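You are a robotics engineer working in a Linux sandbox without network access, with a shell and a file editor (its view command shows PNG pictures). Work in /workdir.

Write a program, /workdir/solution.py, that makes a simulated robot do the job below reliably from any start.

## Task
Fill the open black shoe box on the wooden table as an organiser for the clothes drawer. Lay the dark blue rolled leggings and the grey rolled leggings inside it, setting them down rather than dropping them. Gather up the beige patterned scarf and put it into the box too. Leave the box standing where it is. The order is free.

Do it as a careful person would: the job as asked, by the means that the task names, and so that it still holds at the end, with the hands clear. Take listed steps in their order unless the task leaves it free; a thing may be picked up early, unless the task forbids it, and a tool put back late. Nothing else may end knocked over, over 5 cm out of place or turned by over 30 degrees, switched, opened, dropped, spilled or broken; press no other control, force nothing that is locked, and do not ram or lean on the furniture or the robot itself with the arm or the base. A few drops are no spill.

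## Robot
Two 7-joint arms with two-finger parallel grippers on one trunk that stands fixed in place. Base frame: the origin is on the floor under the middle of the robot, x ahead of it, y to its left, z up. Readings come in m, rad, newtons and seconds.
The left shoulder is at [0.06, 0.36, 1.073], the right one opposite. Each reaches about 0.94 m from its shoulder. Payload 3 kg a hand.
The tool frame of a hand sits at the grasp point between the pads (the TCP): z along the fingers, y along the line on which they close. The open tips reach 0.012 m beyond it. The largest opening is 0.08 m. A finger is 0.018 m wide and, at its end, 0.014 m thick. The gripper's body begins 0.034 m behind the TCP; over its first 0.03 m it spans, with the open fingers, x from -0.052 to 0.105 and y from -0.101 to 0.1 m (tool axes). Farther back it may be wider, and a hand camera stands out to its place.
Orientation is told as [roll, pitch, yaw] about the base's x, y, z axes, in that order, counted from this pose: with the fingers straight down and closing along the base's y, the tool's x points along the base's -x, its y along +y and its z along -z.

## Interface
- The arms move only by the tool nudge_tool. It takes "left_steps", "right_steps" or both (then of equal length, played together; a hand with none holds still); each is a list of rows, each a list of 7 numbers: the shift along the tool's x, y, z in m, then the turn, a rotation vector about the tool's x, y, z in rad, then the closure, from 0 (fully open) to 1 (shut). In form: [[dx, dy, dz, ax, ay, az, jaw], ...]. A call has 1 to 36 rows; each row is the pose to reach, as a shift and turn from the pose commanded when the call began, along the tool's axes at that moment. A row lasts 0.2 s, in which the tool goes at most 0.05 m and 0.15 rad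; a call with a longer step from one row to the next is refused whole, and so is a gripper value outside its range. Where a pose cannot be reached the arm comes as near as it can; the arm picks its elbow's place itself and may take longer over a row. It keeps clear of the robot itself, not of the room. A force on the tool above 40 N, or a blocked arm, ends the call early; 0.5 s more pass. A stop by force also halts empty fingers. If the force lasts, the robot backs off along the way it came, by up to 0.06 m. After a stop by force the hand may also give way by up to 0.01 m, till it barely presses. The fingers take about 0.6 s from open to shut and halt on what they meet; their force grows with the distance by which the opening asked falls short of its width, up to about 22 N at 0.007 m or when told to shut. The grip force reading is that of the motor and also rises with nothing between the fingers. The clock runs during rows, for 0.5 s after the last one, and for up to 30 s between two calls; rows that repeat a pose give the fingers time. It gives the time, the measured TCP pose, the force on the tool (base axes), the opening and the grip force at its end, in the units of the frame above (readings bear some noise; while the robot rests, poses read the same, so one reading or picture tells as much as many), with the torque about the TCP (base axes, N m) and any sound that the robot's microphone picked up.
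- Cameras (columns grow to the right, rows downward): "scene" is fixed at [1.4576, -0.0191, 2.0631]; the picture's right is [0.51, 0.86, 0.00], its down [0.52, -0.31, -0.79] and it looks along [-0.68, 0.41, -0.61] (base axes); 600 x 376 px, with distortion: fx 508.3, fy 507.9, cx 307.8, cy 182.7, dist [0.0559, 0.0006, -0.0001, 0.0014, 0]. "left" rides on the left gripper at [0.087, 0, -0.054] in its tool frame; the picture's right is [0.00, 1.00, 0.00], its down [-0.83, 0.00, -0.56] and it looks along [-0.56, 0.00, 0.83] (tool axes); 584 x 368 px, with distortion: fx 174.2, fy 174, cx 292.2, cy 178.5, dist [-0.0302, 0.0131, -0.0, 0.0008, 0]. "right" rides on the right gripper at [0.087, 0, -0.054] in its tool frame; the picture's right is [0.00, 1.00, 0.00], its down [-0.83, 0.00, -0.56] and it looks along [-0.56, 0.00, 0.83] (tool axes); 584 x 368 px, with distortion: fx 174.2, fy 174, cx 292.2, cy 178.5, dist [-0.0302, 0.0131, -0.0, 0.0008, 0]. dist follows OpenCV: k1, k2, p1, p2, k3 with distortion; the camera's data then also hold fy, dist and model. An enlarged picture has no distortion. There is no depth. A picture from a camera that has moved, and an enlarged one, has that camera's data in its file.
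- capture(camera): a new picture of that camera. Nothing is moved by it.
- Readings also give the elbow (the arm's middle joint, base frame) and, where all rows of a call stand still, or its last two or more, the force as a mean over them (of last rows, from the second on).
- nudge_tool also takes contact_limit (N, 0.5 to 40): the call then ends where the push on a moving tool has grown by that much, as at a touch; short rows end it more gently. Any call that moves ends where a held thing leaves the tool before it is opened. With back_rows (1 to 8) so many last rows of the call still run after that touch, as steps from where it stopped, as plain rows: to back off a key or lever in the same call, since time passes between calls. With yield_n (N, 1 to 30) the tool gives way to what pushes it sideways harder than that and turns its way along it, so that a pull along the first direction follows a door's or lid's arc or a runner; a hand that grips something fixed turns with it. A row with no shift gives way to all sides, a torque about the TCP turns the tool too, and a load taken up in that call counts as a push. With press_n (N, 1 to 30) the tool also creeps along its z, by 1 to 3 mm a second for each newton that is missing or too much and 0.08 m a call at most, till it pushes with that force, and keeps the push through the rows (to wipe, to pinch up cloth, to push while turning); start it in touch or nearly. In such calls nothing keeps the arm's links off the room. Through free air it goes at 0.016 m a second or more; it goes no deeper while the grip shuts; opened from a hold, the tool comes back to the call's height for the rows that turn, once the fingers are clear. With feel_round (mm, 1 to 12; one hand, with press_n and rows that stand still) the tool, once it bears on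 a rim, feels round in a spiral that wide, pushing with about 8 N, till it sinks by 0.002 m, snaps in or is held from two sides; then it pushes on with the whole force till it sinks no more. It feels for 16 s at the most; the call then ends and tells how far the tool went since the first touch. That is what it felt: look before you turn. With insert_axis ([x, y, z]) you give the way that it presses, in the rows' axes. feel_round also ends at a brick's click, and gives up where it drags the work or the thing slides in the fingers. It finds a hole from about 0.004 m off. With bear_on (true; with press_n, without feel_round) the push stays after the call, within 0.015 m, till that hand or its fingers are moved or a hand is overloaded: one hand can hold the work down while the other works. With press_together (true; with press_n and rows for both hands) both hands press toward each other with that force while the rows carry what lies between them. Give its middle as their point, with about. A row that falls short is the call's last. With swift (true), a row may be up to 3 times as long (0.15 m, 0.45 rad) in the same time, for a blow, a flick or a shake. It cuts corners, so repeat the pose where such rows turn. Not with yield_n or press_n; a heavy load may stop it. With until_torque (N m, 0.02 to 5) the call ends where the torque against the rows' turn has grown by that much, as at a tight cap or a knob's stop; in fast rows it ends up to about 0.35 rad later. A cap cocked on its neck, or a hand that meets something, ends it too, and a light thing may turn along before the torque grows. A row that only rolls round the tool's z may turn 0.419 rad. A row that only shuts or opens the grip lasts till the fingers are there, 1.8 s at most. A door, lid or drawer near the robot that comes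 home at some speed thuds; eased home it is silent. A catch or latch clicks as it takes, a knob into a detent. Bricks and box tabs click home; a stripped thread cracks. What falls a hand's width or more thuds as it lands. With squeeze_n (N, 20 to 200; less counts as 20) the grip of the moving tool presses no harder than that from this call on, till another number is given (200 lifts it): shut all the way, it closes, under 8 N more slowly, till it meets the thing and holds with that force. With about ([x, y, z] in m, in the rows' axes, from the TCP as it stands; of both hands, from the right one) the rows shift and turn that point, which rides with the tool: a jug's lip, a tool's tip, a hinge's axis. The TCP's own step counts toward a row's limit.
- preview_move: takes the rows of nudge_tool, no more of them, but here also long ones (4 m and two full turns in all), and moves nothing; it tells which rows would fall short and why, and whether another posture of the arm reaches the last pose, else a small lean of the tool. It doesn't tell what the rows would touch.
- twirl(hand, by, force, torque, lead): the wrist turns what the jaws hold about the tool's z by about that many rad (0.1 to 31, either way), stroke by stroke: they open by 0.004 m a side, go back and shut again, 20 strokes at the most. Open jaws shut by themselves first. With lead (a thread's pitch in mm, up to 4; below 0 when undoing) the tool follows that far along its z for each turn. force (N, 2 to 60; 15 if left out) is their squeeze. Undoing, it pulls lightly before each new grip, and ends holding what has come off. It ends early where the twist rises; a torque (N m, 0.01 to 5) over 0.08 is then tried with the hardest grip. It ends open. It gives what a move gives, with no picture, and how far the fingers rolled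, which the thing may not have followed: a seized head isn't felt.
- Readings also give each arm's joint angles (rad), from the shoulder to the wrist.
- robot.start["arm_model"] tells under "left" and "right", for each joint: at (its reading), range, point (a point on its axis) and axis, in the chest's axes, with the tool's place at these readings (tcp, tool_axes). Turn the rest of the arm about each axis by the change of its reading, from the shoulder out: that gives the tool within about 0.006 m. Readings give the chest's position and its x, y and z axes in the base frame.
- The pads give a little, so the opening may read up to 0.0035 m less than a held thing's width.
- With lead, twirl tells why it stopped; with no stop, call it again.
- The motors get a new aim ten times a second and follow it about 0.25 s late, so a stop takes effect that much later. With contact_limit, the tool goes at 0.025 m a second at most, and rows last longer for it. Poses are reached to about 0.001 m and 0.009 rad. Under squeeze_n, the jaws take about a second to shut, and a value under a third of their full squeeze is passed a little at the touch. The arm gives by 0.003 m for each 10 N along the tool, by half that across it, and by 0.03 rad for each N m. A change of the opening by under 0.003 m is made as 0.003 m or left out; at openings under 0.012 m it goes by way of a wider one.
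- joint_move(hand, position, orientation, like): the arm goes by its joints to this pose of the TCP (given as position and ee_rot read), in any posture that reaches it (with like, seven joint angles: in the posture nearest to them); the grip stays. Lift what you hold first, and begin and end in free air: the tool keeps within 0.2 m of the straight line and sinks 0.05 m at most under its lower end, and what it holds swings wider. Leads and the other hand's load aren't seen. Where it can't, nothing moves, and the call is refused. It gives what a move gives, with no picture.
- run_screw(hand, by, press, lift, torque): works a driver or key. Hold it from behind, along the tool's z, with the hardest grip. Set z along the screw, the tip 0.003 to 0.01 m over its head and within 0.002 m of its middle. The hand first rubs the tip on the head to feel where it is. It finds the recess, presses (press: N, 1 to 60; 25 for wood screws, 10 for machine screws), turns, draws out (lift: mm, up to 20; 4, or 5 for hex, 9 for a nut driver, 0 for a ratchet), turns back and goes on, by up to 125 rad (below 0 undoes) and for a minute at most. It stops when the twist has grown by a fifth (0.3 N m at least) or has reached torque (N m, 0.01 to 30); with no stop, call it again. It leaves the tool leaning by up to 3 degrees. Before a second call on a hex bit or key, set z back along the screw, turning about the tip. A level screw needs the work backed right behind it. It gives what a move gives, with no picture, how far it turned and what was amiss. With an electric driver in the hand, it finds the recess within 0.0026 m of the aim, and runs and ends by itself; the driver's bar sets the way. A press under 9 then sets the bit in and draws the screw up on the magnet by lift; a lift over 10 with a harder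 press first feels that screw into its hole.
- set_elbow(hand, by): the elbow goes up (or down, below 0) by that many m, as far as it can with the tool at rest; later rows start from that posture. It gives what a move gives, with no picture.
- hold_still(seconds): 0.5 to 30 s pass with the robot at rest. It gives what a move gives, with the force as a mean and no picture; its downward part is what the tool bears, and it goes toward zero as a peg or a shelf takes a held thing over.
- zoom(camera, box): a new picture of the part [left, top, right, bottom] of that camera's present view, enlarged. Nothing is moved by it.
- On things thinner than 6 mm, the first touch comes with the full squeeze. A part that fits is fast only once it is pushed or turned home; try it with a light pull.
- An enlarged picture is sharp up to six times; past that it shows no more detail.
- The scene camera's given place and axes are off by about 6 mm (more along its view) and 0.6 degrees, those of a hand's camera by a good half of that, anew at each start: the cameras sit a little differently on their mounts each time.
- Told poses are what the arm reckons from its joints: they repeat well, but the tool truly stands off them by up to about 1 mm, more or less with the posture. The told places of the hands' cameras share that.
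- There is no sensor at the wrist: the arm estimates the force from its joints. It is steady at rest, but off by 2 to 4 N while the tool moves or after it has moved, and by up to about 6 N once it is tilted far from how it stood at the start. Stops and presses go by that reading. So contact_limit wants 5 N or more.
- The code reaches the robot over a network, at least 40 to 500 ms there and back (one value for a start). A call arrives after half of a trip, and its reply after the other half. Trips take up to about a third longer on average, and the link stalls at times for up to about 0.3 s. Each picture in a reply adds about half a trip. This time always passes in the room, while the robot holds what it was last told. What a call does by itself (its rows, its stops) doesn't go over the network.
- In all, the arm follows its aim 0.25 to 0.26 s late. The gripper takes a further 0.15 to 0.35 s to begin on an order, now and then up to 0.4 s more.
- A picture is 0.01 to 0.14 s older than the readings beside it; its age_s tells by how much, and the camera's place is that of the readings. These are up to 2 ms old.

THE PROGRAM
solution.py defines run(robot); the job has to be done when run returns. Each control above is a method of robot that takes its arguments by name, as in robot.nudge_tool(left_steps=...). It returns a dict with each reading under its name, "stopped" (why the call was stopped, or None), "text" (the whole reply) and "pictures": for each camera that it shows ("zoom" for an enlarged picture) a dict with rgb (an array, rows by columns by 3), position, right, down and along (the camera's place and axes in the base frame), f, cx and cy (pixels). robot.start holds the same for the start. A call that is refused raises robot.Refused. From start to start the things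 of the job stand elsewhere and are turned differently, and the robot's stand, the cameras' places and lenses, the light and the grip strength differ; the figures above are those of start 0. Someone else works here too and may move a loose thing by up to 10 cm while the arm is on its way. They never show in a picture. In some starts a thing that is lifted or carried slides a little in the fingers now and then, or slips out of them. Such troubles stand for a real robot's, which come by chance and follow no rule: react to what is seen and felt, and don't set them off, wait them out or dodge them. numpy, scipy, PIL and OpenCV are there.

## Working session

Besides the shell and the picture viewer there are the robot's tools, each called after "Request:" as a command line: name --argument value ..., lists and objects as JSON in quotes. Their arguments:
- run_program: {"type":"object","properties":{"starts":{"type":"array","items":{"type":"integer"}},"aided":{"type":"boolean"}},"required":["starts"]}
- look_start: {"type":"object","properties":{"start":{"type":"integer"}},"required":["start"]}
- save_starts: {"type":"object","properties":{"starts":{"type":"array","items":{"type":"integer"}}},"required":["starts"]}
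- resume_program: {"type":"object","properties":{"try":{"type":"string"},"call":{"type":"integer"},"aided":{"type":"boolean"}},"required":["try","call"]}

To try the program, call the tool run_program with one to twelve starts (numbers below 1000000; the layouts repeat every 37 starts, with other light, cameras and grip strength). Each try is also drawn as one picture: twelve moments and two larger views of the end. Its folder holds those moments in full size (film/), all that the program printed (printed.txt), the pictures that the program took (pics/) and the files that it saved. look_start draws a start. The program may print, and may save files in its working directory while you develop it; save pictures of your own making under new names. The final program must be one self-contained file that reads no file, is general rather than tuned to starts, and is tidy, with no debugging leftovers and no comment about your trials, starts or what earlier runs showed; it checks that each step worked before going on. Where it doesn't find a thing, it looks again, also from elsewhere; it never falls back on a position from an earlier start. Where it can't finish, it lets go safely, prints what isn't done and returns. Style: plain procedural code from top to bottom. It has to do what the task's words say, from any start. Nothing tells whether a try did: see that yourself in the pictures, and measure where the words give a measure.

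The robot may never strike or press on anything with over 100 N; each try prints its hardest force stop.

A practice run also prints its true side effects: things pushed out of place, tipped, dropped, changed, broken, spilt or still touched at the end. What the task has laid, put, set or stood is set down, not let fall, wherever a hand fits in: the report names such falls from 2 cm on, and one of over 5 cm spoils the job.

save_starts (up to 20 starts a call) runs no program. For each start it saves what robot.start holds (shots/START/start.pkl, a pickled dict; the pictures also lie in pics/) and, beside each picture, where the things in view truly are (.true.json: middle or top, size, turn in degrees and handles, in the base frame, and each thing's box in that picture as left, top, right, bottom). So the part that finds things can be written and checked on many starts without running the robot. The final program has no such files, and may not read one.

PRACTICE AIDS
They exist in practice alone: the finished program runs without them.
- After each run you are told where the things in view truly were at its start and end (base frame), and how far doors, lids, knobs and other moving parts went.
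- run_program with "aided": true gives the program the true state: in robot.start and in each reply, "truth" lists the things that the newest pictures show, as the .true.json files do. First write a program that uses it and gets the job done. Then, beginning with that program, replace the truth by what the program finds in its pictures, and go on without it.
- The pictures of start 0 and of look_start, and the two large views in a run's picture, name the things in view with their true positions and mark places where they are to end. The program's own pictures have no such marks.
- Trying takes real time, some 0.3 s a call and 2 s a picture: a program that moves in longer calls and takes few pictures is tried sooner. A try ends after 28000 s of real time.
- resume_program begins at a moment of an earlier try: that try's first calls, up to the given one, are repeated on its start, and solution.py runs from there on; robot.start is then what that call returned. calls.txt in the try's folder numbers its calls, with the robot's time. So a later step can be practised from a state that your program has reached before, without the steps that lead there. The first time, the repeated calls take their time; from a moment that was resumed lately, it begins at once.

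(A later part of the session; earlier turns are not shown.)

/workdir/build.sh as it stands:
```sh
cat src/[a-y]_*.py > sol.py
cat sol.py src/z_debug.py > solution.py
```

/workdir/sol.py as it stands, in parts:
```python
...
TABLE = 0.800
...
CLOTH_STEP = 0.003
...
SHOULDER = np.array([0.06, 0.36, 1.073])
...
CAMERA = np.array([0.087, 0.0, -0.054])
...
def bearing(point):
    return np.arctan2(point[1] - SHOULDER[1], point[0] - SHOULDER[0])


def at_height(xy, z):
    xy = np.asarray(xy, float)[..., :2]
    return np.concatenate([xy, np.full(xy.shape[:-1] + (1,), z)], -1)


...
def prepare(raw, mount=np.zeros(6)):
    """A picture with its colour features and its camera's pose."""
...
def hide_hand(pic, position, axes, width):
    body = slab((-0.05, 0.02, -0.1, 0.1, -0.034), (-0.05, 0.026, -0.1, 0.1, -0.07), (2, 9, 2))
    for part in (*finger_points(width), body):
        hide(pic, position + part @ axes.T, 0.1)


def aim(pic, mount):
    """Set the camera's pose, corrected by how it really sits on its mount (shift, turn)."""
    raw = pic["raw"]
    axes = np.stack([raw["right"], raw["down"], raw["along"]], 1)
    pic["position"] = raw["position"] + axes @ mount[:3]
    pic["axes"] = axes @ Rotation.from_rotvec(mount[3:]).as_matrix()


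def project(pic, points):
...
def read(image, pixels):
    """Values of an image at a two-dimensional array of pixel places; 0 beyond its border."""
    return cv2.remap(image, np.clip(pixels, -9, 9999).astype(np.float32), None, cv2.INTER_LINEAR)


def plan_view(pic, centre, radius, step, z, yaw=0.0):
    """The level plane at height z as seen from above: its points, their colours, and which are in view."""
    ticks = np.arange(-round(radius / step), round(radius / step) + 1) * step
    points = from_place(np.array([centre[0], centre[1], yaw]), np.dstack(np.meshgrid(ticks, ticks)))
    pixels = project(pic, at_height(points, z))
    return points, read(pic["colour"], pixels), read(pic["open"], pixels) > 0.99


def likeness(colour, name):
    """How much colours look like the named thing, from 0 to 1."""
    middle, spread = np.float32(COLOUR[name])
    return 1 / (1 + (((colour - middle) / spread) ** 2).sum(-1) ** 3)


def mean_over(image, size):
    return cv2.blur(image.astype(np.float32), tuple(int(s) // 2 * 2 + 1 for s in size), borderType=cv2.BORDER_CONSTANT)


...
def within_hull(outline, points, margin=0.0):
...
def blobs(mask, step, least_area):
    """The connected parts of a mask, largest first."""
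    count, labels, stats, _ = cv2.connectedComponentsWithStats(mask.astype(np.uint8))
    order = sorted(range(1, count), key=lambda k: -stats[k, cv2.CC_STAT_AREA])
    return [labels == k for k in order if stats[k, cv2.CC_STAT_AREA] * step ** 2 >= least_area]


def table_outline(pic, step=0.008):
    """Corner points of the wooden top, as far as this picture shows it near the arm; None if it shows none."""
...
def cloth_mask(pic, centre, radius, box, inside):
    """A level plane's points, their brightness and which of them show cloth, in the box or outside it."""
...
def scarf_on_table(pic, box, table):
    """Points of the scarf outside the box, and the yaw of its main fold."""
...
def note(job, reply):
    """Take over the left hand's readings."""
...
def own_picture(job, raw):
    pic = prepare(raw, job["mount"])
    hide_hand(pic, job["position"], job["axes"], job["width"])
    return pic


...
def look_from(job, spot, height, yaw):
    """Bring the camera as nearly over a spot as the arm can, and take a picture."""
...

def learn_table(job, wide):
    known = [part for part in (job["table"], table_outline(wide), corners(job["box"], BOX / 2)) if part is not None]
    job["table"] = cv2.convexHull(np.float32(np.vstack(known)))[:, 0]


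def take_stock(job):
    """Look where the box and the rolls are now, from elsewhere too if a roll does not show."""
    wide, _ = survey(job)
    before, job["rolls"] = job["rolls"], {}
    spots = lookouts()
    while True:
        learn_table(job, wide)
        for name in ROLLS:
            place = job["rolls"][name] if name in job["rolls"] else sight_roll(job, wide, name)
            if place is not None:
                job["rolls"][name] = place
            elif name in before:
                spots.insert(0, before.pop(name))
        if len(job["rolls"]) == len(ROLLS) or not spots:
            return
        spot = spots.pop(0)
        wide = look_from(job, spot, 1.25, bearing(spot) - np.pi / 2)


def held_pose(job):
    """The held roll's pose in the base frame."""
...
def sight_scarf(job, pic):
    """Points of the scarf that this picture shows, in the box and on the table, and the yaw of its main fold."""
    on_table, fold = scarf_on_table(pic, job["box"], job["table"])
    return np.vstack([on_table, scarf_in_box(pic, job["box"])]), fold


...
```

View /workdir/pics/a.png

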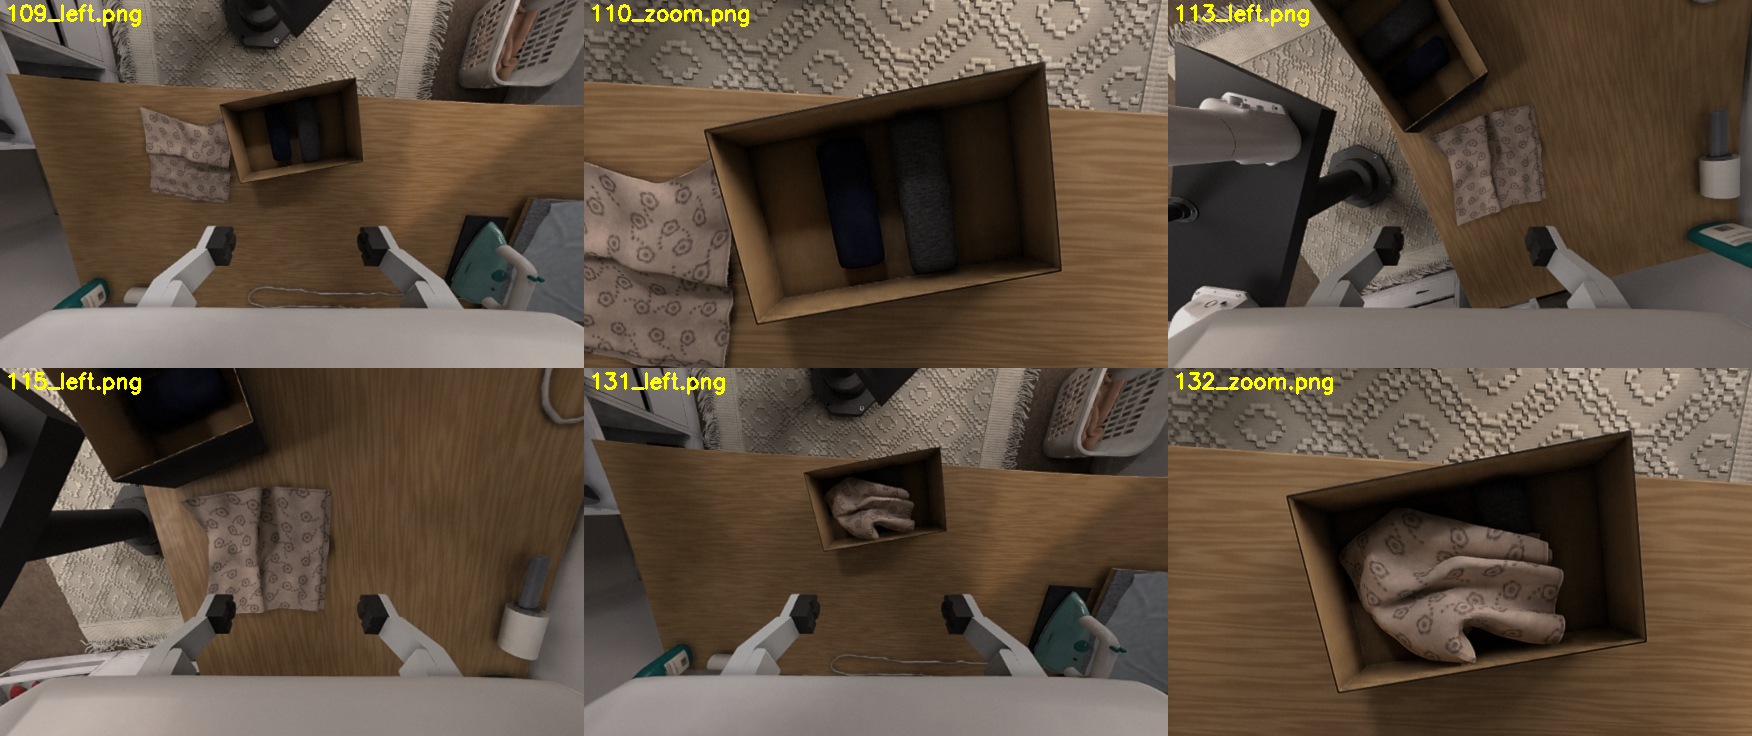

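```bash
cd /workdir; cat runs/022_start242/pics/109_left.json | head -c 900; echo; cat > t30.py <<'E'
import sys,glob,json,cv2,numpy as np
import sol
from sol import *
def load(f):
    j=json.load(open(f[:-4]+'.json')); raw={k:(np.array(v) if isinstance(v,list) else v) for k,v in j.items()}
    raw['rgb']=cv2.imread(f)[...,::-1].copy(); return raw
box=np.array([0.372,0.713,np.radians(148)])
for n in ('109','113','115'):
    raw=load(f'runs/022_start242/pics/{n}_left.png'); pic=prepare(raw)
    t=table_outline(pic)
    big=np.array([[-2,-2],[2,-2],[2,2],[-2,2.]])
    c,f=scarf_on_table(pic,box,big); c2,f2=scarf_on_table(pic,box,t)
    px=project(pic,at_height(np.array([[0.664,0.553]]),0.812))[0].astype(int)
    col=pic['colour'][px[1]-10:px[1]+10,px[0]-10:px[0]+10].reshape(-1,3)
    print(n,raw['position'],len(c)*CLOTH_STEP**2,len(c2)*CLOTH_STEP**2,c.mean(0) if len(c) else None,np.degrees(f),np.median(col,0),likeness(np.median(col,0),'scarf'))
E
python t30.py
```

```text
{"position": [0.3737, 0.7136, 1.328], "right": [-0.7446, 0.6675, 0.0028], "down": [0.6469, 0.7205, 0.2498], "along": [0.1648, 0.1878, -0.9682], "f": 174.2, "cx": 292.2, "cy": 178.5, "fy": 174.0, "dist": [-0.0302, 0.0131, -0.0, 0.0008, 0], "model": "radial", "age_s": 0.043}
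109 [0.3737 0.7136 1.328 ] 0.208269 0.057411000000000004 [0.13156522 0.65253151] 47.60898 [ 0.28389406 -0.38738692 -0.08096719] 0.99995685
113 [0.5586 0.5924 1.2489] 0.314361 0.060093 [0.46941397 0.25967639] 24.69676 [ 0.23106647 -0.37684274 -0.08415556] 0.99993837
115 [0.6443 0.6715 1.13  ] 0.147312 0.049509000000000004 [0.54168563 0.37934512] 134.18976 [ 0.04866791 -0.34157455 -0.07794809] 0.99984443
```

```bash
cd /workdir; cat > t30.py <<'E'
import sys,glob,json,cv2,numpy as np
from sol import *
def load(f):
    j=json.load(open(f[:-4]+'.json')); raw={k:(np.array(v) if isinstance(v,list) else v) for k,v in j.items()}
    raw['rgb']=cv2.imread(f)[...,::-1].copy(); return raw
def own(f):
    raw=load(f); pic=prepare(raw)
    cam=np.stack([raw['right'],raw['down'],raw['along']],1)
    loc=np.array([[0,1,0],[-0.829,0,-0.559],[-0.559,0,0.829]]).T
    axes=cam@loc.T; pos=raw['position']-axes@CAMERA
    hide_hand(pic,pos,axes,0.08); return pic
box=np.array([0.372,0.713,np.radians(148)])
job={'table':None,'box':box}
for f in sorted(glob.glob('runs/022_start242/pics/*_left.png')):
    j=json.load(open(f[:-4]+'.json'))
    if j['position'][2]<1.24 or f.split('/')[-1][:3]<'020': continue
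    pic=own(f); t=table_outline(pic)
    learn_table(job,pic)
    c,fo=scarf_on_table(pic,box,job['table'])
    print(f[-12:],np.round(j['position'],2),'outline',np.round(t.min(0),2),np.round(t.max(0),2),'scarf in hull',within_hull(job['table'],np.array([[0.664,0.553]])),round(len(c)*CLOTH_STEP**2,4),np.round(c.mean(0),3) if len(c) else None,round(np.degrees(fo)))
pic=own('runs/022_start242/pics/115_left.png');c,fo=scarf_on_table(pic,box,job['table']);print(len(c)*9e-6,c.mean(0),np.degrees(fo))
E
python t30.py
```

```text
027_left.png [0.38 0.71 1.33] outline [-0.24  0.14] [1.15 1.44] scarf in hull [ True] 0.0576 [0.664 0.564] 129
031_left.png [0.37 0.71 1.33] outline [-0.24  0.14] [1.15 1.44] scarf in hull [ True] 0.0576 [0.664 0.564] 129
046_left.png [0.37 0.71 1.33] outline [-0.24  0.14] [1.15 1.44] scarf in hull [ True] 0.0576 [0.664 0.564] 129
075_left.png [0.37 0.71 1.33] outline [-0.24  0.14] [1.15 1.44] scarf in hull [ True] 0.0574 [0.664 0.564] 129
104_left.png [0.37 0.71 1.33] outline [-0.25  0.14] [1.15 1.44] scarf in hull [ True] 0.0575 [0.664 0.564] 129
109_left.png [0.37 0.71 1.33] outline [-0.25  0.14] [1.15 1.45] scarf in hull [ True] 0.0574 [0.664 0.564] 129
113_left.png [0.56 0.59 1.25] outline [0.42 0.45] [1.15 1.05] scarf in hull [ True] 0.0601 [0.667 0.559] 128
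131_left.png [0.37 0.71 1.33] outline [-0.25  0.14] [1.15 1.45] scarf in hull [ True] 0.0 None 0
0.061704 [0.65071963 0.56383343] 127.68721
```

```bash
cd /workdir; cat > t31.py <<'E'
import sys,glob,json,cv2,numpy as np
from sol import *
exec(open('t30.py').read().split("box=np.array")[0].split("from sol import *")[1])
box=np.array([0.372,0.713,np.radians(148)])
pics=[own(f'runs/022_start242/pics/{n}_left.png') for n in ('031','046','075','104')]
p109=own('runs/022_start242/pics/109_left.png')
rng=np.random.default_rng(0); bad=0
for k in range(150):
    m=rng.normal(size=6)*[.002,.002,.003,.004,.004,.004]
    job={'table':None,'box':box}
    for p in pics:
        aim(p,m); learn_table(job,p)
        ok=within_hull(job['table'],np.array([[0.664,0.553],[0.3,0.9]]))
        if not ok.all():
            bad+=1; h=cv2.convexHull(np.float32(job['table']))[:,0]; e=np.roll(h,-1,0)-h
            v=[(np.array([0.5,0.75])-c)@[-d[1],d[0]] for c,d in zip(h,e)]
            print(k,ok,len(h),[ (h[i],e[i]) for i in np.where(np.array(v)<0)[0]])
    aim(p109,m); c,_=scarf_on_table(p109,box,job['table'])
    if len(c)<3000: print('few',k,len(c))
print('bad',bad, cv2.__version__)
E
python t31.py
```

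```text
bad 0 4.12.0
```

```bash
cd /workdir; cat src/z_debug.py | head -80
```

```text
# ================================================================ DEBUG (not in the final file)
import pickle as _pk, traceback as _tb, time as _time
_LOG=open('log.txt','w'); _REC=[]; _ST={'n':0,'clock':0,'truth':None,'job':None,'last':{}}
def _f(x):
    if isinstance(x,dict): return '{pic}' if 'raw' in x else '{'+' '.join(f'{k}:{_f(v)}' for k,v in x.items())+'}'
    if isinstance(x,(list,tuple)): return '('+' '.join(_f(v) for v in x)+')'
    if isinstance(x,np.ndarray): return '['+' '.join('%.3f'%v for v in x)+']' if x.ndim==1 else f'<{x.shape}>'
    if isinstance(x,(float,np.floating)): return '%.3f'%x
    return str(x)
def _say(*a): print(f"#{_ST['n']} t{_ST['clock']}",*a,file=_LOG,flush=True)
def _key(t): return {'shoe box':'box','patterned scarf':'scarf'}.get(t['name']) or (('blue' if t['size'][0]<0.16 else 'grey') if 'legg' in t['name'] else t['name'])
class _Robot:
    def __init__(s,r): s.r=r; s.start=r.start; s.Refused=r.Refused
    def __getattr__(s,name):
        def call(**kw):
            o=getattr(s.r,name)(**kw); _ST['n']+=1; _ST['clock']=o.get('clock',_ST['clock']); j=_ST['job'] or {}
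            if 'left_position' in o:
                _say('   ',name,{k:v for k,v in kw.items() if 'steps' not in k} or '',o['left_position'],o['left_ee_rot'],'w',o['left_gripper_width'],'g',o['left_grasp_force'],'F',o['left_wrist_force'],'Q',np.round(o['left_joint angles'][:6],2).tolist(),'off','%.2f'%((np.array(o['left_elbow'])-SHOULDER)[:2]@heading(bearing(o['left_position'])+np.pi/2)),'q7',o['left_joint angles'][6],o['stopped'] or '',*[l[60:170] for l in o['text'].split('\n') if 'out of reach' in l and name=='nudge_tool'],*[f'{k}={v}' for k,v in o.items() if 'sound' in k or 'short' in k or 'heard' in k])
            if o.get('pictures'):
                _REC.append({'n':_ST['n'],'raw':list(o['pictures'].values())[0],'cam':kw.get('camera'),'kind':name,'truth':o.get('truth'),'job':{k:(dict(v) if isinstance(v,dict) else v) for k,v in j.items() if k!='robot'}})
            for t in o.get('truth') or []:
                k=_key(t); v=np.array([*t['centre'],np.radians(t.get('yaw',0))*0.1,np.radians(t.get('tilt',0))*0.1])
                if k not in _ST['last'] or np.abs(v-_ST['last'][k][0]).max()>0.0025:
                    _say('      TRUE',k,t['centre'],t.get('yaw',''),t.get('tilt',''),t.get('foot_top_z',t.get('top_z'))); _ST['last'][k]=(v,t)
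            return o
        return call
def _wrap(name,pre=False):
    f=globals()[name]
    def g(*a,**k):
        if a and isinstance(a[0],dict) and 'robot' in a[0]: _ST['job']=a[0]
        if pre: _say('>>',name,*[x for x in a if isinstance(x,str)])
        o=f(*a,**k); j=_ST['job'] or {}
        extra={'take_stock':'rolls','measure_held':'held','survey':'box','check_over_box':'box','calibrate':'mount'}.get(name)
        _say('  ',name,*[x for x in a if isinstance(x,str)],'->',_f(o),_f(j.get(extra)) if extra else '',_f(held_pose(j)) if name=='measure_held' else '')
        return o
    globals()[name]=g
for _n in ['fit_box','fit_mount','fit_roll','roll_candidates','box_candidates','plan_drag','plan_set_down','box_stands','measure_held','survey','check_over_box','calibrate','take_stock','sight_scarf','scarf_in_box','scarf_over_rim','plan_pinch','approach_roll','lower_roll','roll_stays']: _wrap(_n)
for _n in ['pick_roll','set_down_roll','drag_roll','put_back','pick_scarf','put_in_scarf']: _wrap(_n,True)
_run=run
def run(robot):
    try: _run(_Robot(robot))
    except Exception: _tb.print_exc(); _say(_tb.format_exc())
    finally: _pk.dump(_REC,open('rec.pkl','wb'))
```

```bash
cd /workdir; sh build.sh; tail -c 200 solution.py
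```

```text
f','put_in_scarf']: _wrap(_n,True)
_run=run
def run(robot):
    try: _run(_Robot(robot))
    except Exception: _tb.print_exc(); _say(_tb.format_exc())
    finally: _pk.dump(_REC,open('rec.pkl','wb'))
```

Request:
run_program --starts '[242]'

```text
start 242: the program ran to its end; ended at 162 s after 83 calls; force stops 0; side effects: none; picture: runs/023_start242/film.png
truly, at the start (base frame, m): rolled leggings middle [0.426, 0.966, 0.82], turned 10.0 degrees; shoe box middle [0.372, 0.713, 0.858], turned 148.0 degrees; rolled leggings middle [0.128, 0.872, 0.82], turned -33.0 degrees; patterned scarf middle [0.664, 0.553, 0.807], its own corners (two of the hem, then the upper outer ends) [[0.684, 0.734, 0.801], [0.482, 0.545, 0.819], [0.652, 0.357, 0.806], [0.84, 0.537, 0.803]], the middle of its top edge [0.731, 0.446, 0.811], 34% lying open
truly, at the end (base frame, m): shoe box middle [0.372, 0.713, 0.858], turned 148.0 degrees; rolled leggings middle [0.336, 0.735, 0.824], turned -122.0 degrees; patterned scarf middle [0.387, 0.707, 0.853], its own corners (two of the hem, then the upper outer ends) [[0.339, 0.808, 0.84], [0.294, 0.734, 0.83], [0.475, 0.594, 0.805], [0.422, 0.759, 0.805]], the middle of its top edge [0.469, 0.667, 0.813], 17% lying open
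```

```bash
cd /workdir; cp sol.py solution.py; grep -n -E "sight_scarf|plan_pinch|pick_scarf|put_in|scarf_in_box|take_stock|calibrate" runs/023_start242/log.txt | cut -c1-220; tail -22 runs/023_start242/log.txt | cut -c1-200
```

```text
15:#11 t19.4    calibrate -> None [-0.001 0.001 -0.010 -0.001 -0.004 -0.001] 
25:#16 t22.0    take_stock -> None {grey:[0.126 0.873 2.575] blue:[0.426 0.968 0.180]} 
70:#39 t67.6    take_stock -> None {grey:[0.335 0.735 1.019] blue:[0.426 0.967 0.177]} 
115:#62 t111.2    take_stock -> None {grey:[0.335 0.735 1.018] blue:[0.408 0.692 1.004]} 
119:#65 t115.7    scarf_in_box -> <(0, 2)>  
120:#65 t115.7    scarf_in_box -> <(0, 2)>  
121:#65 t115.7    sight_scarf -> (<(0, 2)> 0.000)  
123:#67 t121.0    scarf_in_box -> <(0, 2)>  
124:#67 t121.0    sight_scarf -> (<(3175, 2)> 2.253)  
125:#67 t121.0 >> pick_scarf
126:#67 t121.0    plan_pinch -> ([0.685 0.622 0.812] -0.888 0.000)  
128:#69 t123.8    scarf_in_box -> <(0, 2)>  
129:#69 t123.8    sight_scarf -> (<(3178, 2)> 2.196)  
131:#69 t123.8    plan_pinch -> ([0.686 0.622 0.812] -0.888 0.000)  
138:#75 t143.5    pick_scarf -> True  
139:#75 t143.5 >> put_in_scarf
145:#80 t157.8    put_in_scarf -> None  
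149:#83 t161.3    scarf_in_box -> <(2575, 2)>  
#69 t123.8    sight_scarf -> (<(3178, 2)> 2.196)  
#69 t123.8    box_stands -> True  
#69 t123.8    plan_pinch -> ([0.686 0.622 0.812] -0.888 0.000)  
#70 t126.4     nudge_tool  [0.6858, 0.6231, 0.9665] [-0.002, 0.0, -0.888] w 0.0798 g 0.0 F [0.1, 0.2, -0.5] Q [-0.69, 0.52, 0.35, 1.64, -0.2, 1.02] off 0.04 q7 -1.166 
#71 t127.8     nudge_tool  [0.6863, 0.6216, 0.9359] [-0.002, 0.002, -0.888] w 0.0798 g 0.2 F [-0.3, 0.6, 0.8] Q [-0.68, 0.56, 0.34, 1.66, -0.22, 0.96] off 0.04 q7 -1.154 
#72 t132.9     nudge_tool {'contact_limit': 7} [0.6869, 0.6228, 0.83] [0.005, 0.0, -0.888] w 0.0798 g 0.0 F [0.0, 0.9, 0.5] Q [-0.67, 0.74, 0.31, 1.68, -0.3, 0.77] off 0.05 q7 -1.108 
#73 t136.2     nudge_tool {'contact_limit': 7} [0.6865, 0.6226, 0.8164] [0.005, 0.0, -0.888] w 0.0798 g 0.0 F [-0.2, 0.2, 3.0] Q [-0.66, 0.76, 0.3, 1.67, -0.3, 0.75] off 0.05 q7 -1.105 stopped in row 
#74 t139.8     nudge_tool  [0.6854, 0.6223, 0.8171] [-0.001, -0.001, -0.886] w 0.005 g 43.8 F [-0.3, 0.4, 3.7] Q [-0.66, 0.76, 0.3, 1.67, -0.3, 0.76] off 0.05 q7 -1.108 
#75 t143.5     nudge_tool  [0.6849, 0.6225, 1.1683] [-0.001, -0.001, -0.886] w 0.005 g 44.3 F [0.4, 0.3, -1.4] Q [-0.67, 0.42, 0.36, 1.26, -0.15, 1.48] off 0.03 q7 -1.206 
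#75 t143.5    pick_scarf -> True  
#75 t143.5 >> put_in_scarf
#76 t146.9     nudge_tool  [0.373, 0.7133, 1.17] [0.005, -0.002, -0.552] w 0.005 g 44.2 F [0.5, -0.9, -0.5] Q [-1.01, -0.29, 0.15, 2.12, 0.04, 1.3] off -0.01 q7 -1.435 
#77 t150.4     nudge_tool  [0.3722, 0.714, 0.9659] [0.002, 0.0, -0.55] w 0.005 g 43.9 F [-0.6, 1.7, 0.6] Q [-0.97, -0.07, 0.12, 2.45, 0.01, 0.76] off -0.00 q7 -1.407 
#78 t154.3     nudge_tool {'contact_limit': 7} [0.3721, 0.714, 0.8882] [0.0, 0.0, -0.55] w 0.005 g 44.1 F [-0.8, 0.3, 0.9] Q [-0.96, 0.1, 0.11, 2.49, -0.02, 0.55] off 0.00 q7 -1.382 
#79 t156.2     nudge_tool  [0.372, 0.7141, 0.8882] [0.0, 0.0, -0.543] w 0.0801 g 0.1 F [-1.2, 0.3, 0.9] Q [-0.96, 0.1, 0.11, 2.49, -0.02, 0.55] off 0.00 q7 -1.377 
#80 t157.8     nudge_tool  [0.3722, 0.7141, 0.966] [0.0, 0.0, -0.541] w 0.0801 g 0.1 F [0.3, 1.1, -0.6] Q [-0.95, -0.07, 0.1, 2.45, 0.01, 0.76] off -0.00 q7 -1.398 
#80 t157.8    put_in_scarf -> None  
#81 t161.3     nudge_tool  [0.4154, 0.7619, 1.2489] [0.002, 0.353, 0.84] w 0.0801 g 0.1 F [1.0, -0.3, -1.4] Q [-1.05, 0.22, 0.24, 1.28, -0.04, 2.0] off 0.01 q7 0.028 
#83 t161.3    fit_box -> ([0.372 0.714 2.593] 1.000)  
#83 t161.3    survey -> ({pic} {pic}) [0.372 0.714 2.593] 
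#83 t161.3    scarf_in_box -> <(2575, 2)>  
#83 t161.3    scarf_over_rim -> False  
```

```bash
cd /workdir; cat > t32.py <<'E'
import pickle,cv2,numpy as np
from sol import *
R=pickle.load(open('runs/023_start242/rec.pkl','rb'))
ims=[]
for r in R:
    if r['n'] in (64,67,69):
        j=r['job']; pic=own_picture(j,r['raw'])
        pts,b,cl=cloth_mask(pic,pic['position'],0.7,j['box'],False)
        w=within_hull(j['table'],pts)
        print(r['n'],cl.sum(),(cl&w).sum(),w.sum(),len(j['table']), j['table'].dtype)
        h=cv2.convexHull(np.float32(j['table']))[:,0]
        if r['n']!=69: print(np.round(h,3).tolist())
        im=read(r['raw']['rgb'],project(pic,at_height(pts,0.812)))[...,::-1].copy()
        im[cl]=(im[cl]*0.5+[0,120,0]).astype(np.uint8); im[~w]//=3
        ims.append(im[::-1])
cv2.imwrite('pics/a.png',np.hstack(ims))
E
python t32.py
```

```text
64 32656 0 62470 25 float32
[[0.8920000195503235, 0.9919999837875366], [0.8679999709129333, 1.0160000324249268], [0.6600000262260437, 1.2079999446868896], [0.5799999833106995, 1.2799999713897705], [0.25999999046325684, 1.4160000085830688], [-0.1720000058412552, 1.4479999542236328], [-0.18000000715255737, 1.4479999542236328], [-0.18799999356269836, 1.4320000410079956], [-0.20399999618530273, 1.3919999599456787], [-0.21199999749660492, 1.3680000305175781], [-0.2280000001192093, 1.3200000524520874], [-0.25200000405311584, 1.2480000257492065], [-0.25999999046325684, 1.2239999771118164], [-0.25999999046325684, 1.215999960899353], [-0.12399999797344208, 1.055999994277954], [-0.1080000028014183, 1.0399999618530273], [-0.10000000149011612, 1.031999945640564], [-0.08399999886751175, 1.0160000324249268], [0.18799999356269836, 0.7519999742507935], [0.3720000088214874, 0.6480000019073486], [0.414000004529953, 0.6320000290870667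], [0.515999972820282, 0.6240000128746033], [0.5479999780654907, 0.6480000019073486], [0.6840000152587891, 0.7519999742507935], [0.8920000195503235, 0.984000027179718]]
67 28377 0 52472 25 float32
[[0.8920000195503235, 0.9919999837875366], [0.8679999709129333, 1.0160000324249268], [0.6600000262260437, 1.2079999446868896], [0.5799999833106995, 1.2799999713897705], [0.25999999046325684, 1.4160000085830688], [-0.1720000058412552, 1.4479999542236328], [-0.18000000715255737, 1.4479999542236328], [-0.18799999356269836, 1.4320000410079956], [-0.20399999618530273, 1.3919999599456787], [-0.21199999749660492, 1.3680000305175781], [-0.2280000001192093, 1.3200000524520874], [-0.25200000405311584, 1.2480000257492065], [-0.25999999046325684, 1.2239999771118164], [-0.25999999046325684, 1.215999960899353], [-0.12399999797344208, 1.055999994277954], [-0.1080000028014183, 1.0399999618530273], [-0.10000000149011612, 1.031999945640564], [-0.08399999886751175, 1.0160000324249268], [0.18799999356269836, 0.7519999742507935], [0.3720000088214874, 0.6480000019073486], [0.414000004529953, 0.6320000290870667], [0.515999972820282, 0.6240000128746033], [0.5479999780654907, 0.6480000019073486], [0.6840000152587891, 0.7519999742507935], [0.8920000195503235, 0.984000027179718]]
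69 18102 3184 80712 25 float32
```

View /workdir/pics/a.png

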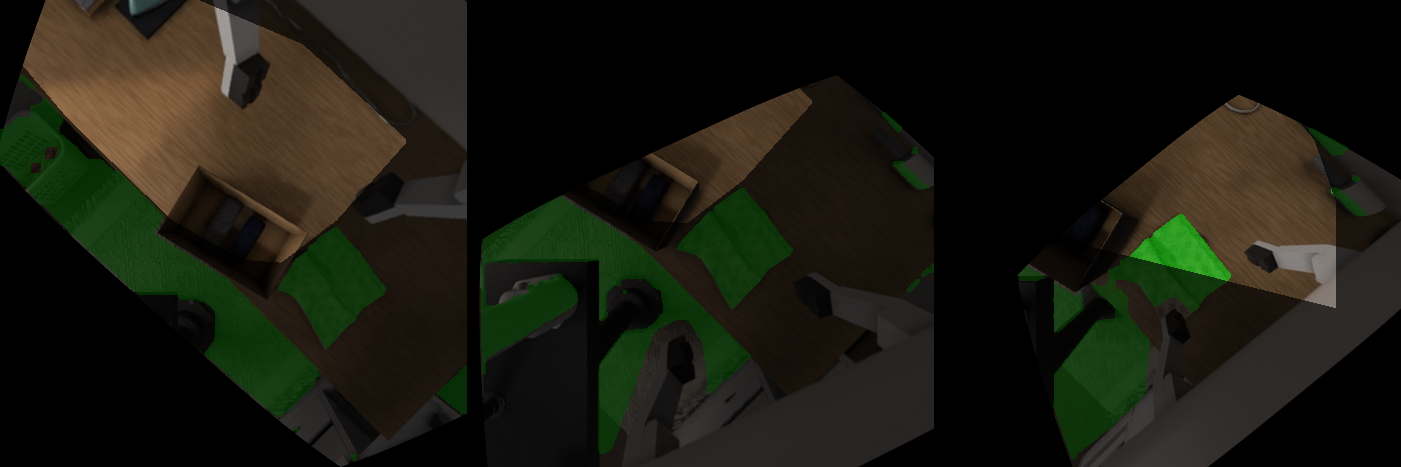

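```bash
cd /workdir; ls runs | sed 's/_start.*//' | uniq -c | tr '\n' ' '; cat > t33.py <<'E'
import pickle,cv2,glob,numpy as np,os,re
from sol import *
from multiprocessing import Pool
def parts_of(pic,step=0.008):
    points, colour, seen = plan_view(pic, SHOULDER, 1.1, step, TABLE)
    colour = cv2.GaussianBlur(colour, (0, 0), 1.0)
    wood = (likeness(colour, "wood") > 0.5) & (colour[..., 2] > -0.03) & seen
    return points,blobs(mean_over(wood, (5, 5)) > 0.95, step, 0.005)
def one(d):
    out=[]
    try: R=pickle.load(open(d+'/rec.pkl','rb'))
    except Exception: return out
    for r in R:
        if r['cam']!='left' or r['kind']!='capture' or r['raw']['position'][2]<1.24 or 'width' not in r['job']: continue
        j=r['job']
        if j.get('box') is None: continue
        pic=own_picture(j,r['raw']); pts,ps=parts_of(pic)
        if not ps: out.append((d,r['n'],None)); continue
        s=pts.sum(-1); e=np.percentile(s[ps[0]],0.5)
        out.append((d,r['n'],e,[(round(p.sum()*64e-6,3),np.round(pts[p].mean(0),2).tolist(),round(float(s[p].min()),2),round(float(s[p].max()),2)) for p in ps]))
    return out
if __name__=='__main__':
    ds=sorted(d for t in ('011','012','021','023') for d in glob.glob(f'runs/{t}_start*'))
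    res=sum(Pool(8).map(one,ds),[]); pickle.dump(res,open('t33.pkl','wb'))
    edge={}
    for r in res:
        if r[2] is not None: edge.setdefault(r[0],[]).append(r[2])
    edge={k:np.median(v) for k,v in edge.items()}
    n=on=0
    for r in res:
        if r[2] is None: print('none',r); continue
        n+=1
        for p in r[3][1:]:
            off=p[2]<edge[r[0]]-0.05
            if off or p[0]>=0.03: print(r[0][5:],r[1],'edge %.2f'%edge[r[0]],p,'OFF' if off else '')
    print(n)
E
python t33.py | awk '{c[$1]++; if(c[$1]<=3) print}' | head -90
```

```text
      1 003       1 004      12 005      12 006      12 007      12 008      12 009       8 010      12 011      12 012       1 018       1 019       1 020      10 021      12 022       1 023 011_start188 16 edge 0.90 (np.float64(0.03), [0.58, 0.95], 1.36, 1.74) 
011_start205 12 edge 0.95 (np.float64(0.184), [0.9, 0.42], 0.95, 1.81) 
011_start205 35 edge 0.95 (np.float64(0.186), [0.9, 0.43], 0.95, 1.82) 
011_start205 58 edge 0.95 (np.float64(0.185), [0.9, 0.42], 0.95, 1.81) 
012_start227 15 edge 1.02 (np.float64(0.062), [0.57, 0.87], 1.17, 1.75) 
012_start227 28 edge 1.02 (np.float64(0.064), [0.57, 0.86], 1.16, 1.76) 
012_start227 35 edge 1.02 (np.float64(0.031), [0.8, 0.52], 1.03, 1.64) 
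012_start230 58 edge 1.02 (np.float64(0.184), [0.89, 0.49], 1.02, 1.88) 
012_start230 63 edge 1.02 (np.float64(0.186), [0.89, 0.49], 1.02, 1.88) 
021_start1026 17 edge 0.96 (np.float64(0.046), [0.67, 0.94], 1.42, 1.86) 
021_start1065 35 edge 0.96 (np.float64(0.234), [0.1, 1.11], 0.93, 1.72) 
021_start227 36 edge 1.02 (np.float64(0.161), [0.89, 0.46], 1.02, 1.81) 
021_start227 61 edge 1.02 (np.float64(0.162), [0.89, 0.46], 1.02, 1.81) 
021_start227 67 edge 1.02 (np.float64(0.16), [0.89, 0.46], 1.02, 1.81) 
023_start242 13 edge 0.95 (np.float64(0.19), [0.91, 0.44], 0.95, 1.84) 
023_start242 36 edge 0.95 (np.float64(0.192), [0.91, 0.44], 0.95, 1.85) 
023_start242 59 edge 0.95 (np.float64(0.194), [0.91, 0.44], 0.95, 1.85) 
259
```

```bash
cd /workdir; cat > t34.py <<'E'
import pickle,cv2,glob,json,numpy as np,os
from sol import *
from t33 import parts_of
from multiprocessing import Pool
def one(d):
    s=pickle.load(open(d+'/start.pkl','rb')); raw=s['pictures']['left']
    job={'mount':np.zeros(6),'yaw':0}; note(job,s)
    pic=own_picture(job,raw); pts,ps=parts_of(pic)
    if not ps: return d,None
    sm=pts.sum(-1); e=min(sm[p].min() for p in ps[:1])
    return d,round(e,2),[(round(p.sum()*64e-6,3),np.round(pts[p].mean(0),2).tolist(),round(float(sm[p].min()),2),round(float(sm[p].max()),2)) for p in ps]
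if __name__=='__main__':
    res=Pool(8).map(one,sorted(glob.glob('shots/*')))
    print(len(res),sum(len(r[2])>1 for r in res if r[1]))
    for r in res:
        if r[1] is None or any(p[2]<r[1]-0.05 or p[2]<0.75 or p[3]>2.1 for p in r[2]): print(r)
E
python t34.py | cut -c1-260 | head -40; grep -n -A8 "^def table_outline" src/*.py
```

```text
140 66
('shots/0', np.float64(0.73), [(np.float64(0.528), [0.44, 0.86], 0.73, 1.8)])
('shots/1003', np.float64(0.7), [(np.float64(0.575), [0.43, 0.88], 0.7, 1.8)])
('shots/1008', np.float64(1.2), [(np.float64(0.273), [0.85, 0.78], 1.2, 2.03), (np.float64(0.25), [0.24, 1.14], 0.92, 1.88)])
('shots/1014', np.float64(0.72), [(np.float64(0.537), [0.43, 0.84], 0.72, 1.77)])
('shots/1019', np.float64(1.02), [(np.float64(0.234), [0.56, 0.92], 1.02, 1.98), (np.float64(0.183), [0.87, 0.41], 0.92, 1.83)])
('shots/1020', np.float64(0.98), [(np.float64(0.288), [0.8, 0.74], 0.98, 1.94), (np.float64(0.23), [0.2, 1.12], 0.87, 1.8)])
('shots/1023', np.float64(1.12), [(np.float64(0.27), [0.86, 0.75], 1.12, 2.0), (np.float64(0.248), [0.24, 1.12], 0.92, 1.85)])
('shots/1024', np.float64(1.2), [(np.float64(0.185), [0.59, 1.05], 1.2, 2.05), (np.float64(0.172), [0.75, 0.53], 0.98, 1.88)])
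('shots/1027', np.float64(1.16), [(np.float64(0.282), [0.86, 0.75], 1.16, 2.01), (np.float64(0.251), [0.22, 1.11], 0.92, 1.86)])
('shots/1028', np.float64(1.04), [(np.float64(0.287), [0.84, 0.76], 1.04, 2.01), (np.float64(0.251), [0.22, 1.13], 0.93, 1.87)])
('shots/1033', np.float64(0.72), [(np.float64(0.577), [0.43, 0.89], 0.72, 1.8)])
('shots/1036', np.float64(0.73), [(np.float64(0.562), [0.43, 0.87], 0.73, 1.8)])
('shots/1040', np.float64(0.72), [(np.float64(0.45), [0.58, 0.68], 0.72, 1.78)])
('shots/1047', np.float64(0.99), [(np.float64(0.259), [0.82, 0.74], 0.99, 1.92), (np.float64(0.184), [0.16, 1.11], 0.86, 1.8)])
('shots/1050', np.float64(1.24), [(np.float64(0.267), [0.88, 0.76], 1.24, 2.01), (np.float64(0.25), [0.23, 1.09], 0.93, 1.87)])
('shots/1051', np.float64(0.72), [(np.float64(0.452), [0.66, 0.63], 0.72, 1.81), (np.float64(0.006), [0.65, 1.1], 1.73, 1.78)])
('shots/1056', np.float64(1.0), [(np.float64(0.327), [0.79, 0.75], 1.0, 2.0), (np.float64(0.24), [0.21, 1.17], 0.93, 1.86)])
('shots/1057', np.float64(0.97), [(np.float64(0.284), [0.8, 0.74], 0.97, 1.92), (np.float64(0.231), [0.2, 1.11], 0.86, 1.8)])
('shots/1060', np.float64(1.12), [(np.float64(0.274), [0.86, 0.75], 1.12, 2.01), (np.float64(0.252), [0.24, 1.12], 0.93, 1.86)])
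('shots/1061', np.float64(1.16), [(np.float64(0.187), [0.58, 1.08], 1.16, 2.08), (np.float64(0.187), [0.8, 0.56], 1.0, 1.95)])
('shots/1065', np.float64(1.12), [(np.float64(0.268), [0.85, 0.75], 1.12, 1.99), (np.float64(0.236), [0.23, 1.12], 0.92, 1.87)])
('shots/1066', np.float64(0.73), [(np.float64(0.356), [0.61, 0.63], 0.73, 1.78)])
('shots/1070', np.float64(0.7), [(np.float64(0.471), [0.46, 0.89], 0.7, 1.8), (np.float64(0.054), [0.51, 0.31], 0.74, 0.93)])
('shots/1073', np.float64(0.72), [(np.float64(0.512), [0.42, 0.85], 0.72, 1.76)])
('shots/1077', np.float64(0.73), [(np.float64(0.354), [0.59, 0.66], 0.73, 1.77)])
('shots/1081', np.float64(1.06), [(np.float64(0.195), [0.63, 1.0], 1.06, 2.11), (np.float64(0.163), [0.86, 0.46], 1.0, 1.84)])
('shots/1088', np.float64(0.73), [(np.float64(0.419), [0.65, 0.63], 0.73, 1.81)])
('shots/1093', np.float64(1.02), [(np.float64(0.195), [0.54, 0.93], 1.02, 1.89), (np.float64(0.168), [0.91, 0.49], 0.93, 1.89)])
('shots/1094', np.float64(0.98), [(np.float64(0.281), [0.79, 0.74], 0.98, 1.92), (np.float64(0.224), [0.2, 1.11], 0.87, 1.79)])
('shots/1098', np.float64(1.18), [(np.float64(0.273), [0.82, 0.8], 1.18, 2.05), (np.float64(0.217), [0.21, 1.25], 0.98, 1.92), (np.float64(0.034), [0.28, 0.79], 0.99, 1.27)])
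('shots/11', np.float64(0.99), [(np.float64(0.264), [0.78, 0.75], 0.99, 1.93), (np.float64(0.231), [0.2, 1.13], 0.86, 1.8)])
('shots/15', np.float64(0.72), [(np.float64(0.356), [0.63, 0.61], 0.72, 1.79)])
('shots/20', np.float64(1.04), [(np.float64(0.202), [0.58, 0.91], 1.04, 2.0), (np.float64(0.168), [0.89, 0.45], 0.93, 1.87)])
('shots/21', np.float64(1.0), [(np.float64(0.278), [0.79, 0.74], 1.0, 1.91), (np.float64(0.226), [0.2, 1.11], 0.86, 1.78)])
('shots/23', np.float64(0.92), [(np.float64(0.286), [0.76, 0.74], 0.92, 1.9), (np.float64(0.229), [0.18, 1.12], 0.8, 1.76), (np.float64(0.009), [0.48, 0.35], 0.81, 0.85)])
('shots/25', np.float64(1.18), [(np.float64(0.192), [0.6, 1.06], 1.18, 2.08), (np.float64(0.173), [0.8, 0.53], 1.0, 1.9)])
('shots/28', np.float64(1.16), [(np.float64(0.256), [0.87, 0.76], 1.16, 2.0), (np.float64(0.248), [0.22, 1.12], 0.94, 1.88)])
('shots/30', np.float64(0.72), [(np.float64(0.55), [0.42, 0.87], 0.72, 1.8)])
('shots/34', np.float64(0.73), [(np.float64(0.522), [0.48, 0.83], 0.73, 1.82)])
src/e_things.py:30:def table_outline(pic, step=0.008):
src/e_things.py-31-    """Corner points of the wooden top, as far as this picture shows it near the arm; None if it shows none."""
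src/e_things.py-32-    points, colour, seen = plan_view(pic, SHOULDER, 1.1, step, TABLE)
src/e_things.py-33-    colour = cv2.GaussianBlur(colour, (0, 0), 1.0)
src/e_things.py-34-    wood = (likeness(colour, "wood") > 0.5) & (colour[..., 2] > -0.03) & seen
src/e_things.py-35-    parts = blobs(mean_over(wood, (5, 5)) > 0.95, step, 0.03)
src/e_things.py-36-    return cv2.convexHull(np.float32(points[parts[0]]))[:, 0] if parts else None
src/e_things.py-37-
src/e_things.py-38-
```

```bash
cd /workdir; ls shots/0 shots/0/pics; cat > t35.py <<'E'
import glob,json,numpy as np
from t34 import one
from multiprocessing import Pool
def scarf(d):
    for f in glob.glob(d+'/pics/*.true.json'):
        j=json.load(open(f)); j=j if isinstance(j,list) else j.get('things',j)
        for t in j:
            if 'scarf' in t['name']: return t.get('centre') or t.get('middle')
if __name__=='__main__':
    res=Pool(8).map(one,sorted(glob.glob('shots/*'))); lo=[];hi=[]
    for d,e,ps in res:
        c=scarf(d)
        if c is None: print('no scarf',d); continue
        for k,p in enumerate(ps):
            if p[0]>=0.03: lo.append((round(p[2]-c[0]-c[1],2),d,k)); hi.append((round(p[3]-c[0]-c[1],2),d,k))
    print(len(lo),sorted(lo)[:6],sorted(hi)[-4:])
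E
python t35.py
```

```text
shots/0:
pics
start.pkl

shots/0/pics:
000_left.json
000_left.png
000_left.true.json
000_right.json
000_right.png
000_right.true.json
000_scene.json
000_scene.png
000_scene.true.json
201 [(-0.31, 'shots/1003', 0), (-0.31, 'shots/1024', 1), (-0.31, 'shots/1067', 0), (-0.31, 'shots/1098', 1), (-0.3, 'shots/1001', 0), (-0.3, 'shots/1004', 0)] [(0.84, 'shots/1042', 0), (0.85, 'shots/1076', 0), (0.86, 'shots/1002', 0), (0.87, 'shots/1039', 0)]
```

```bash
cd /workdir; python - <<'E'
import glob
def sub(a,b):
    n=0
    for f in glob.glob('src/[a-y]_*.py'):
        s=open(f).read()
        if a in s: n+=s.count(a); open(f,'w').write(s.replace(a,b))
    assert n==1,(a,n)
sub("return cv2.convexHull(np.float32(points[parts[0]]))[:, 0] if parts else None","return cv2.convexHull(np.float32(points[np.any(parts, axis=0)]))[:, 0] if parts else None")
sub('''    on_table, fold = scarf_on_table(pic, job["box"], job["table"])
''','''    learn_table(job, pic)
    on_table, fold = scarf_on_table(pic, job["box"], job["table"])
''')
sub('''                wide = look_from(job, spot, 1.25, bearing(spot) - np.pi / 2)
                learn_table(job, wide)
                cloth, fold = sight_scarf(job, wide)
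''','''                cloth, fold = sight_scarf(job, look_from(job, spot, 1.25, bearing(spot) - np.pi / 2))
''')
sub('''def learn_table(job, wide):
    known = [part for part in (job["table"], table_outline(wide), corners''','''def learn_table(job, pic):
    known = [part for part in (job["table"], table_outline(pic), corners''')
E
sh build.sh; cp sol.py solution.py
cat > t36.py <<'E'
import pickle,cv2,glob,re,numpy as np
from sol import *
from multiprocessing import Pool
def one(d):
    out=[]
    R=pickle.load(open(d+'/rec.pkl','rb'))
    ns={int(l.split()[0][1:]) for l in open(d+'/log.txt') if 'sight_scarf' in l}
    job=None; table=None
    for r in R:
        j=dict(r['job'])
        if r['kind']!='capture' or r['cam']!='left' or j.get('box') is None: continue
        scarf=r['n'] in ns or (r['n']+1 in ns and r['raw']['position'][2]>1.3)
        if not scarf and not (r['raw']['position'][2]>1.3 and j['mount'].any()): continue
        j['table']=table; pic=own_picture(j,r['raw'])
        if scarf:
            c,f=sight_scarf(j,pic); out.append((r['n'],round(len(c)*9e-6,3),np.round(c.mean(0),3).tolist() if len(c) else None,round(np.degrees(f))))
        else: learn_table(j,pic)
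        table=j['table']
    return d,out,None if table is None else (round(float(table.sum(1).min()),2),round(float(table.sum(1).max()),2))
if __name__=='__main__':
    for r in Pool(8).map(one,sorted(d for t in ('011','012','021','023') for d in glob.glob(f'runs/{t}_start*'))): print(r[0][5:],r[2],*r[1])
E
python t36.py | cut -c1-200
```

```text
011_start188 (0.88, 1.93) (67, 0.046, [0.615, 0.586], 126) (70, 0.059, [0.597, 0.564], 127) (72, 0.061, [0.597, 0.559], 127)
011_start191 (0.88, 1.9) (64, 0.049, [0.605, 0.583], 125) (67, 0.059, [0.597, 0.563], 127)
011_start205 (0.91, 2.04) (63, 0.059, [0.668, 0.558], 131) (66, 0.061, [0.666, 0.558], 129) (68, 0.057, [0.666, 0.568], 130)
011_start206 (0.88, 1.93) (63, 0.06, [0.596, 0.556], 129) (66, 0.059, [0.596, 0.557], 129)
011_start209 (0.96, 1.96) (81, 0.062, [0.666, 0.56], 127) (84, 0.061, [0.667, 0.559], 127)
011_start211 (0.96, 2.04) (67, 0.038, [0.632, 0.663], 131) (70, 0.058, [0.597, 0.637], 127) (72, 0.059, [0.596, 0.631], 127)
011_start214 (0.93, 1.98) (75, 0.063, [0.667, 0.557], 128) (78, 0.061, [0.666, 0.559], 127)
011_start216 (0.95, 1.96) (67, 0.054, [0.674, 0.546], 126) (70, 0.06, [0.667, 0.556], 125)
011_start217 (0.8, 1.86) (63, 0.061, [0.526, 0.557], 128) (66, 0.06, [0.526, 0.557], 128)
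011_start218 (0.87, 1.94) (70, 0.061, [0.527, 0.624], 130) (73, 0.062, [0.524, 0.633], 133)
011_start219 (0.69, 1.81) (63, 0.059, [0.457, 0.56], 131) (66, 0.059, [0.457, 0.56], 129)
011_start221 (0.81, 1.85) (77, 0.053, [0.53, 0.578], 127) (80, 0.06, [0.526, 0.56], 127)
012_start222 (0.72, 1.82) (67, 0.041, [0.51, 0.561], 126) (70, 0.059, [0.492, 0.529], 127) (72, 0.061, [0.491, 0.522], 127)
012_start223 (0.88, 1.93) (95, 0.049, [0.532, 0.656], 125) (98, 0.058, [0.526, 0.636], 126)
012_start224 (0.93, 1.96) (74, 0.062, [0.594, 0.629], 128) (77, 0.062, [0.596, 0.629], 128)
012_start226 (0.72, 1.8) (65, 0.06, [0.455, 0.558], 126) (68, 0.059, [0.456, 0.559], 126)
012_start227 (0.99, 2.08) (21, 0.061, [0.668, 0.627], 127) (24, 0.062, [0.666, 0.629], 128) (26, 0.051, [0.678, 0.617], 129) (28, 0.0, None, 0) (30, 0.061, [0.668, 0.626], 128) (33, 0.061, [0.665, 0.6
012_start229 (0.87, 1.9) (76, 0.058, [0.598, 0.559], 127) (79, 0.06, [0.598, 0.56], 127)
012_start230 (1.0, 2.04) (63, 0.06, [0.666, 0.627], 128) (66, 0.06, [0.668, 0.629], 127)
012_start231 (0.95, 1.96) (79, 0.061, [0.595, 0.623], 127) (82, 0.063, [0.595, 0.628], 134) (100, 0.035, [0.584, 0.611], 134) (103, 0.036, [0.583, 0.616], 136)
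012_start232 (0.88, 1.89) (98, 0.05, [0.646, 0.527], 127) (101, 0.059, [0.632, 0.526], 127)
012_start233 (0.88, 1.95) (73, 0.062, [0.593, 0.554], 128) (76, 0.061, [0.595, 0.556], 127)
012_start234 (0.81, 1.88) (78, 0.046, [0.463, 0.654], 123) (81, 0.058, [0.456, 0.633], 125)
012_start235 (0.8, 1.85) (65, 0.057, [0.531, 0.573], 126) (68, 0.06, [0.527, 0.56], 127)
021_start1026 (0.95, 1.96) (69, 0.058, [0.669, 0.554], 126) (72, 0.06, [0.668, 0.557], 127)
021_start1031 (0.8, 1.85) (68, 0.061, [0.526, 0.556], 128) (71, 0.061, [0.526, 0.556], 128)
021_start1047 (0.88, 1.95) (73, 0.062, [0.596, 0.556], 128) (76, 0.061, [0.596, 0.558], 127)
021_start1054 (0.87, 1.92) (83, 0.057, [0.601, 0.567], 126) (86, 0.058, [0.598, 0.562], 126)
021_start1058 (0.96, 1.96) (93, 0.062, [0.668, 0.56], 127) (96, 0.061, [0.668, 0.559], 127)
021_start1065 (0.92, 2.01) (63, 0.062, [0.666, 0.558], 127) (66, 0.062, [0.667, 0.557], 127)
021_start1068 (0.8, 1.86) (63, 0.061, [0.525, 0.556], 128) (66, 0.06, [0.525, 0.558], 128)
021_start1082 (0.96, 1.96) (66, 0.06, [0.598, 0.626], 128) (69, 0.062, [0.596, 0.631], 128)
021_start227 (1.0, 2.07) (67, 0.061, [0.668, 0.627], 129) (70, 0.061, [0.666, 0.631], 128)
021_start231 (0.95, 1.97) (69, 0.062, [0.595, 0.624], 127) (72, 0.064, [0.595, 0.631], 127)
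023_start242 (0.93, 2.04) (64, 0.061, [0.669, 0.558], 129) (67, 0.063, [0.666, 0.558], 128) (69, 0.062, [0.649, 0.567], 128)
```

```bash
cd /workdir; cmp sol.py solution.py && md5sum solution.py; grep -c DEBUG solution.py; awk 'length>120' solution.py | wc -l
```

```text
052eb75260d1698852e7732ef08c31e7  solution.py
0
0
```

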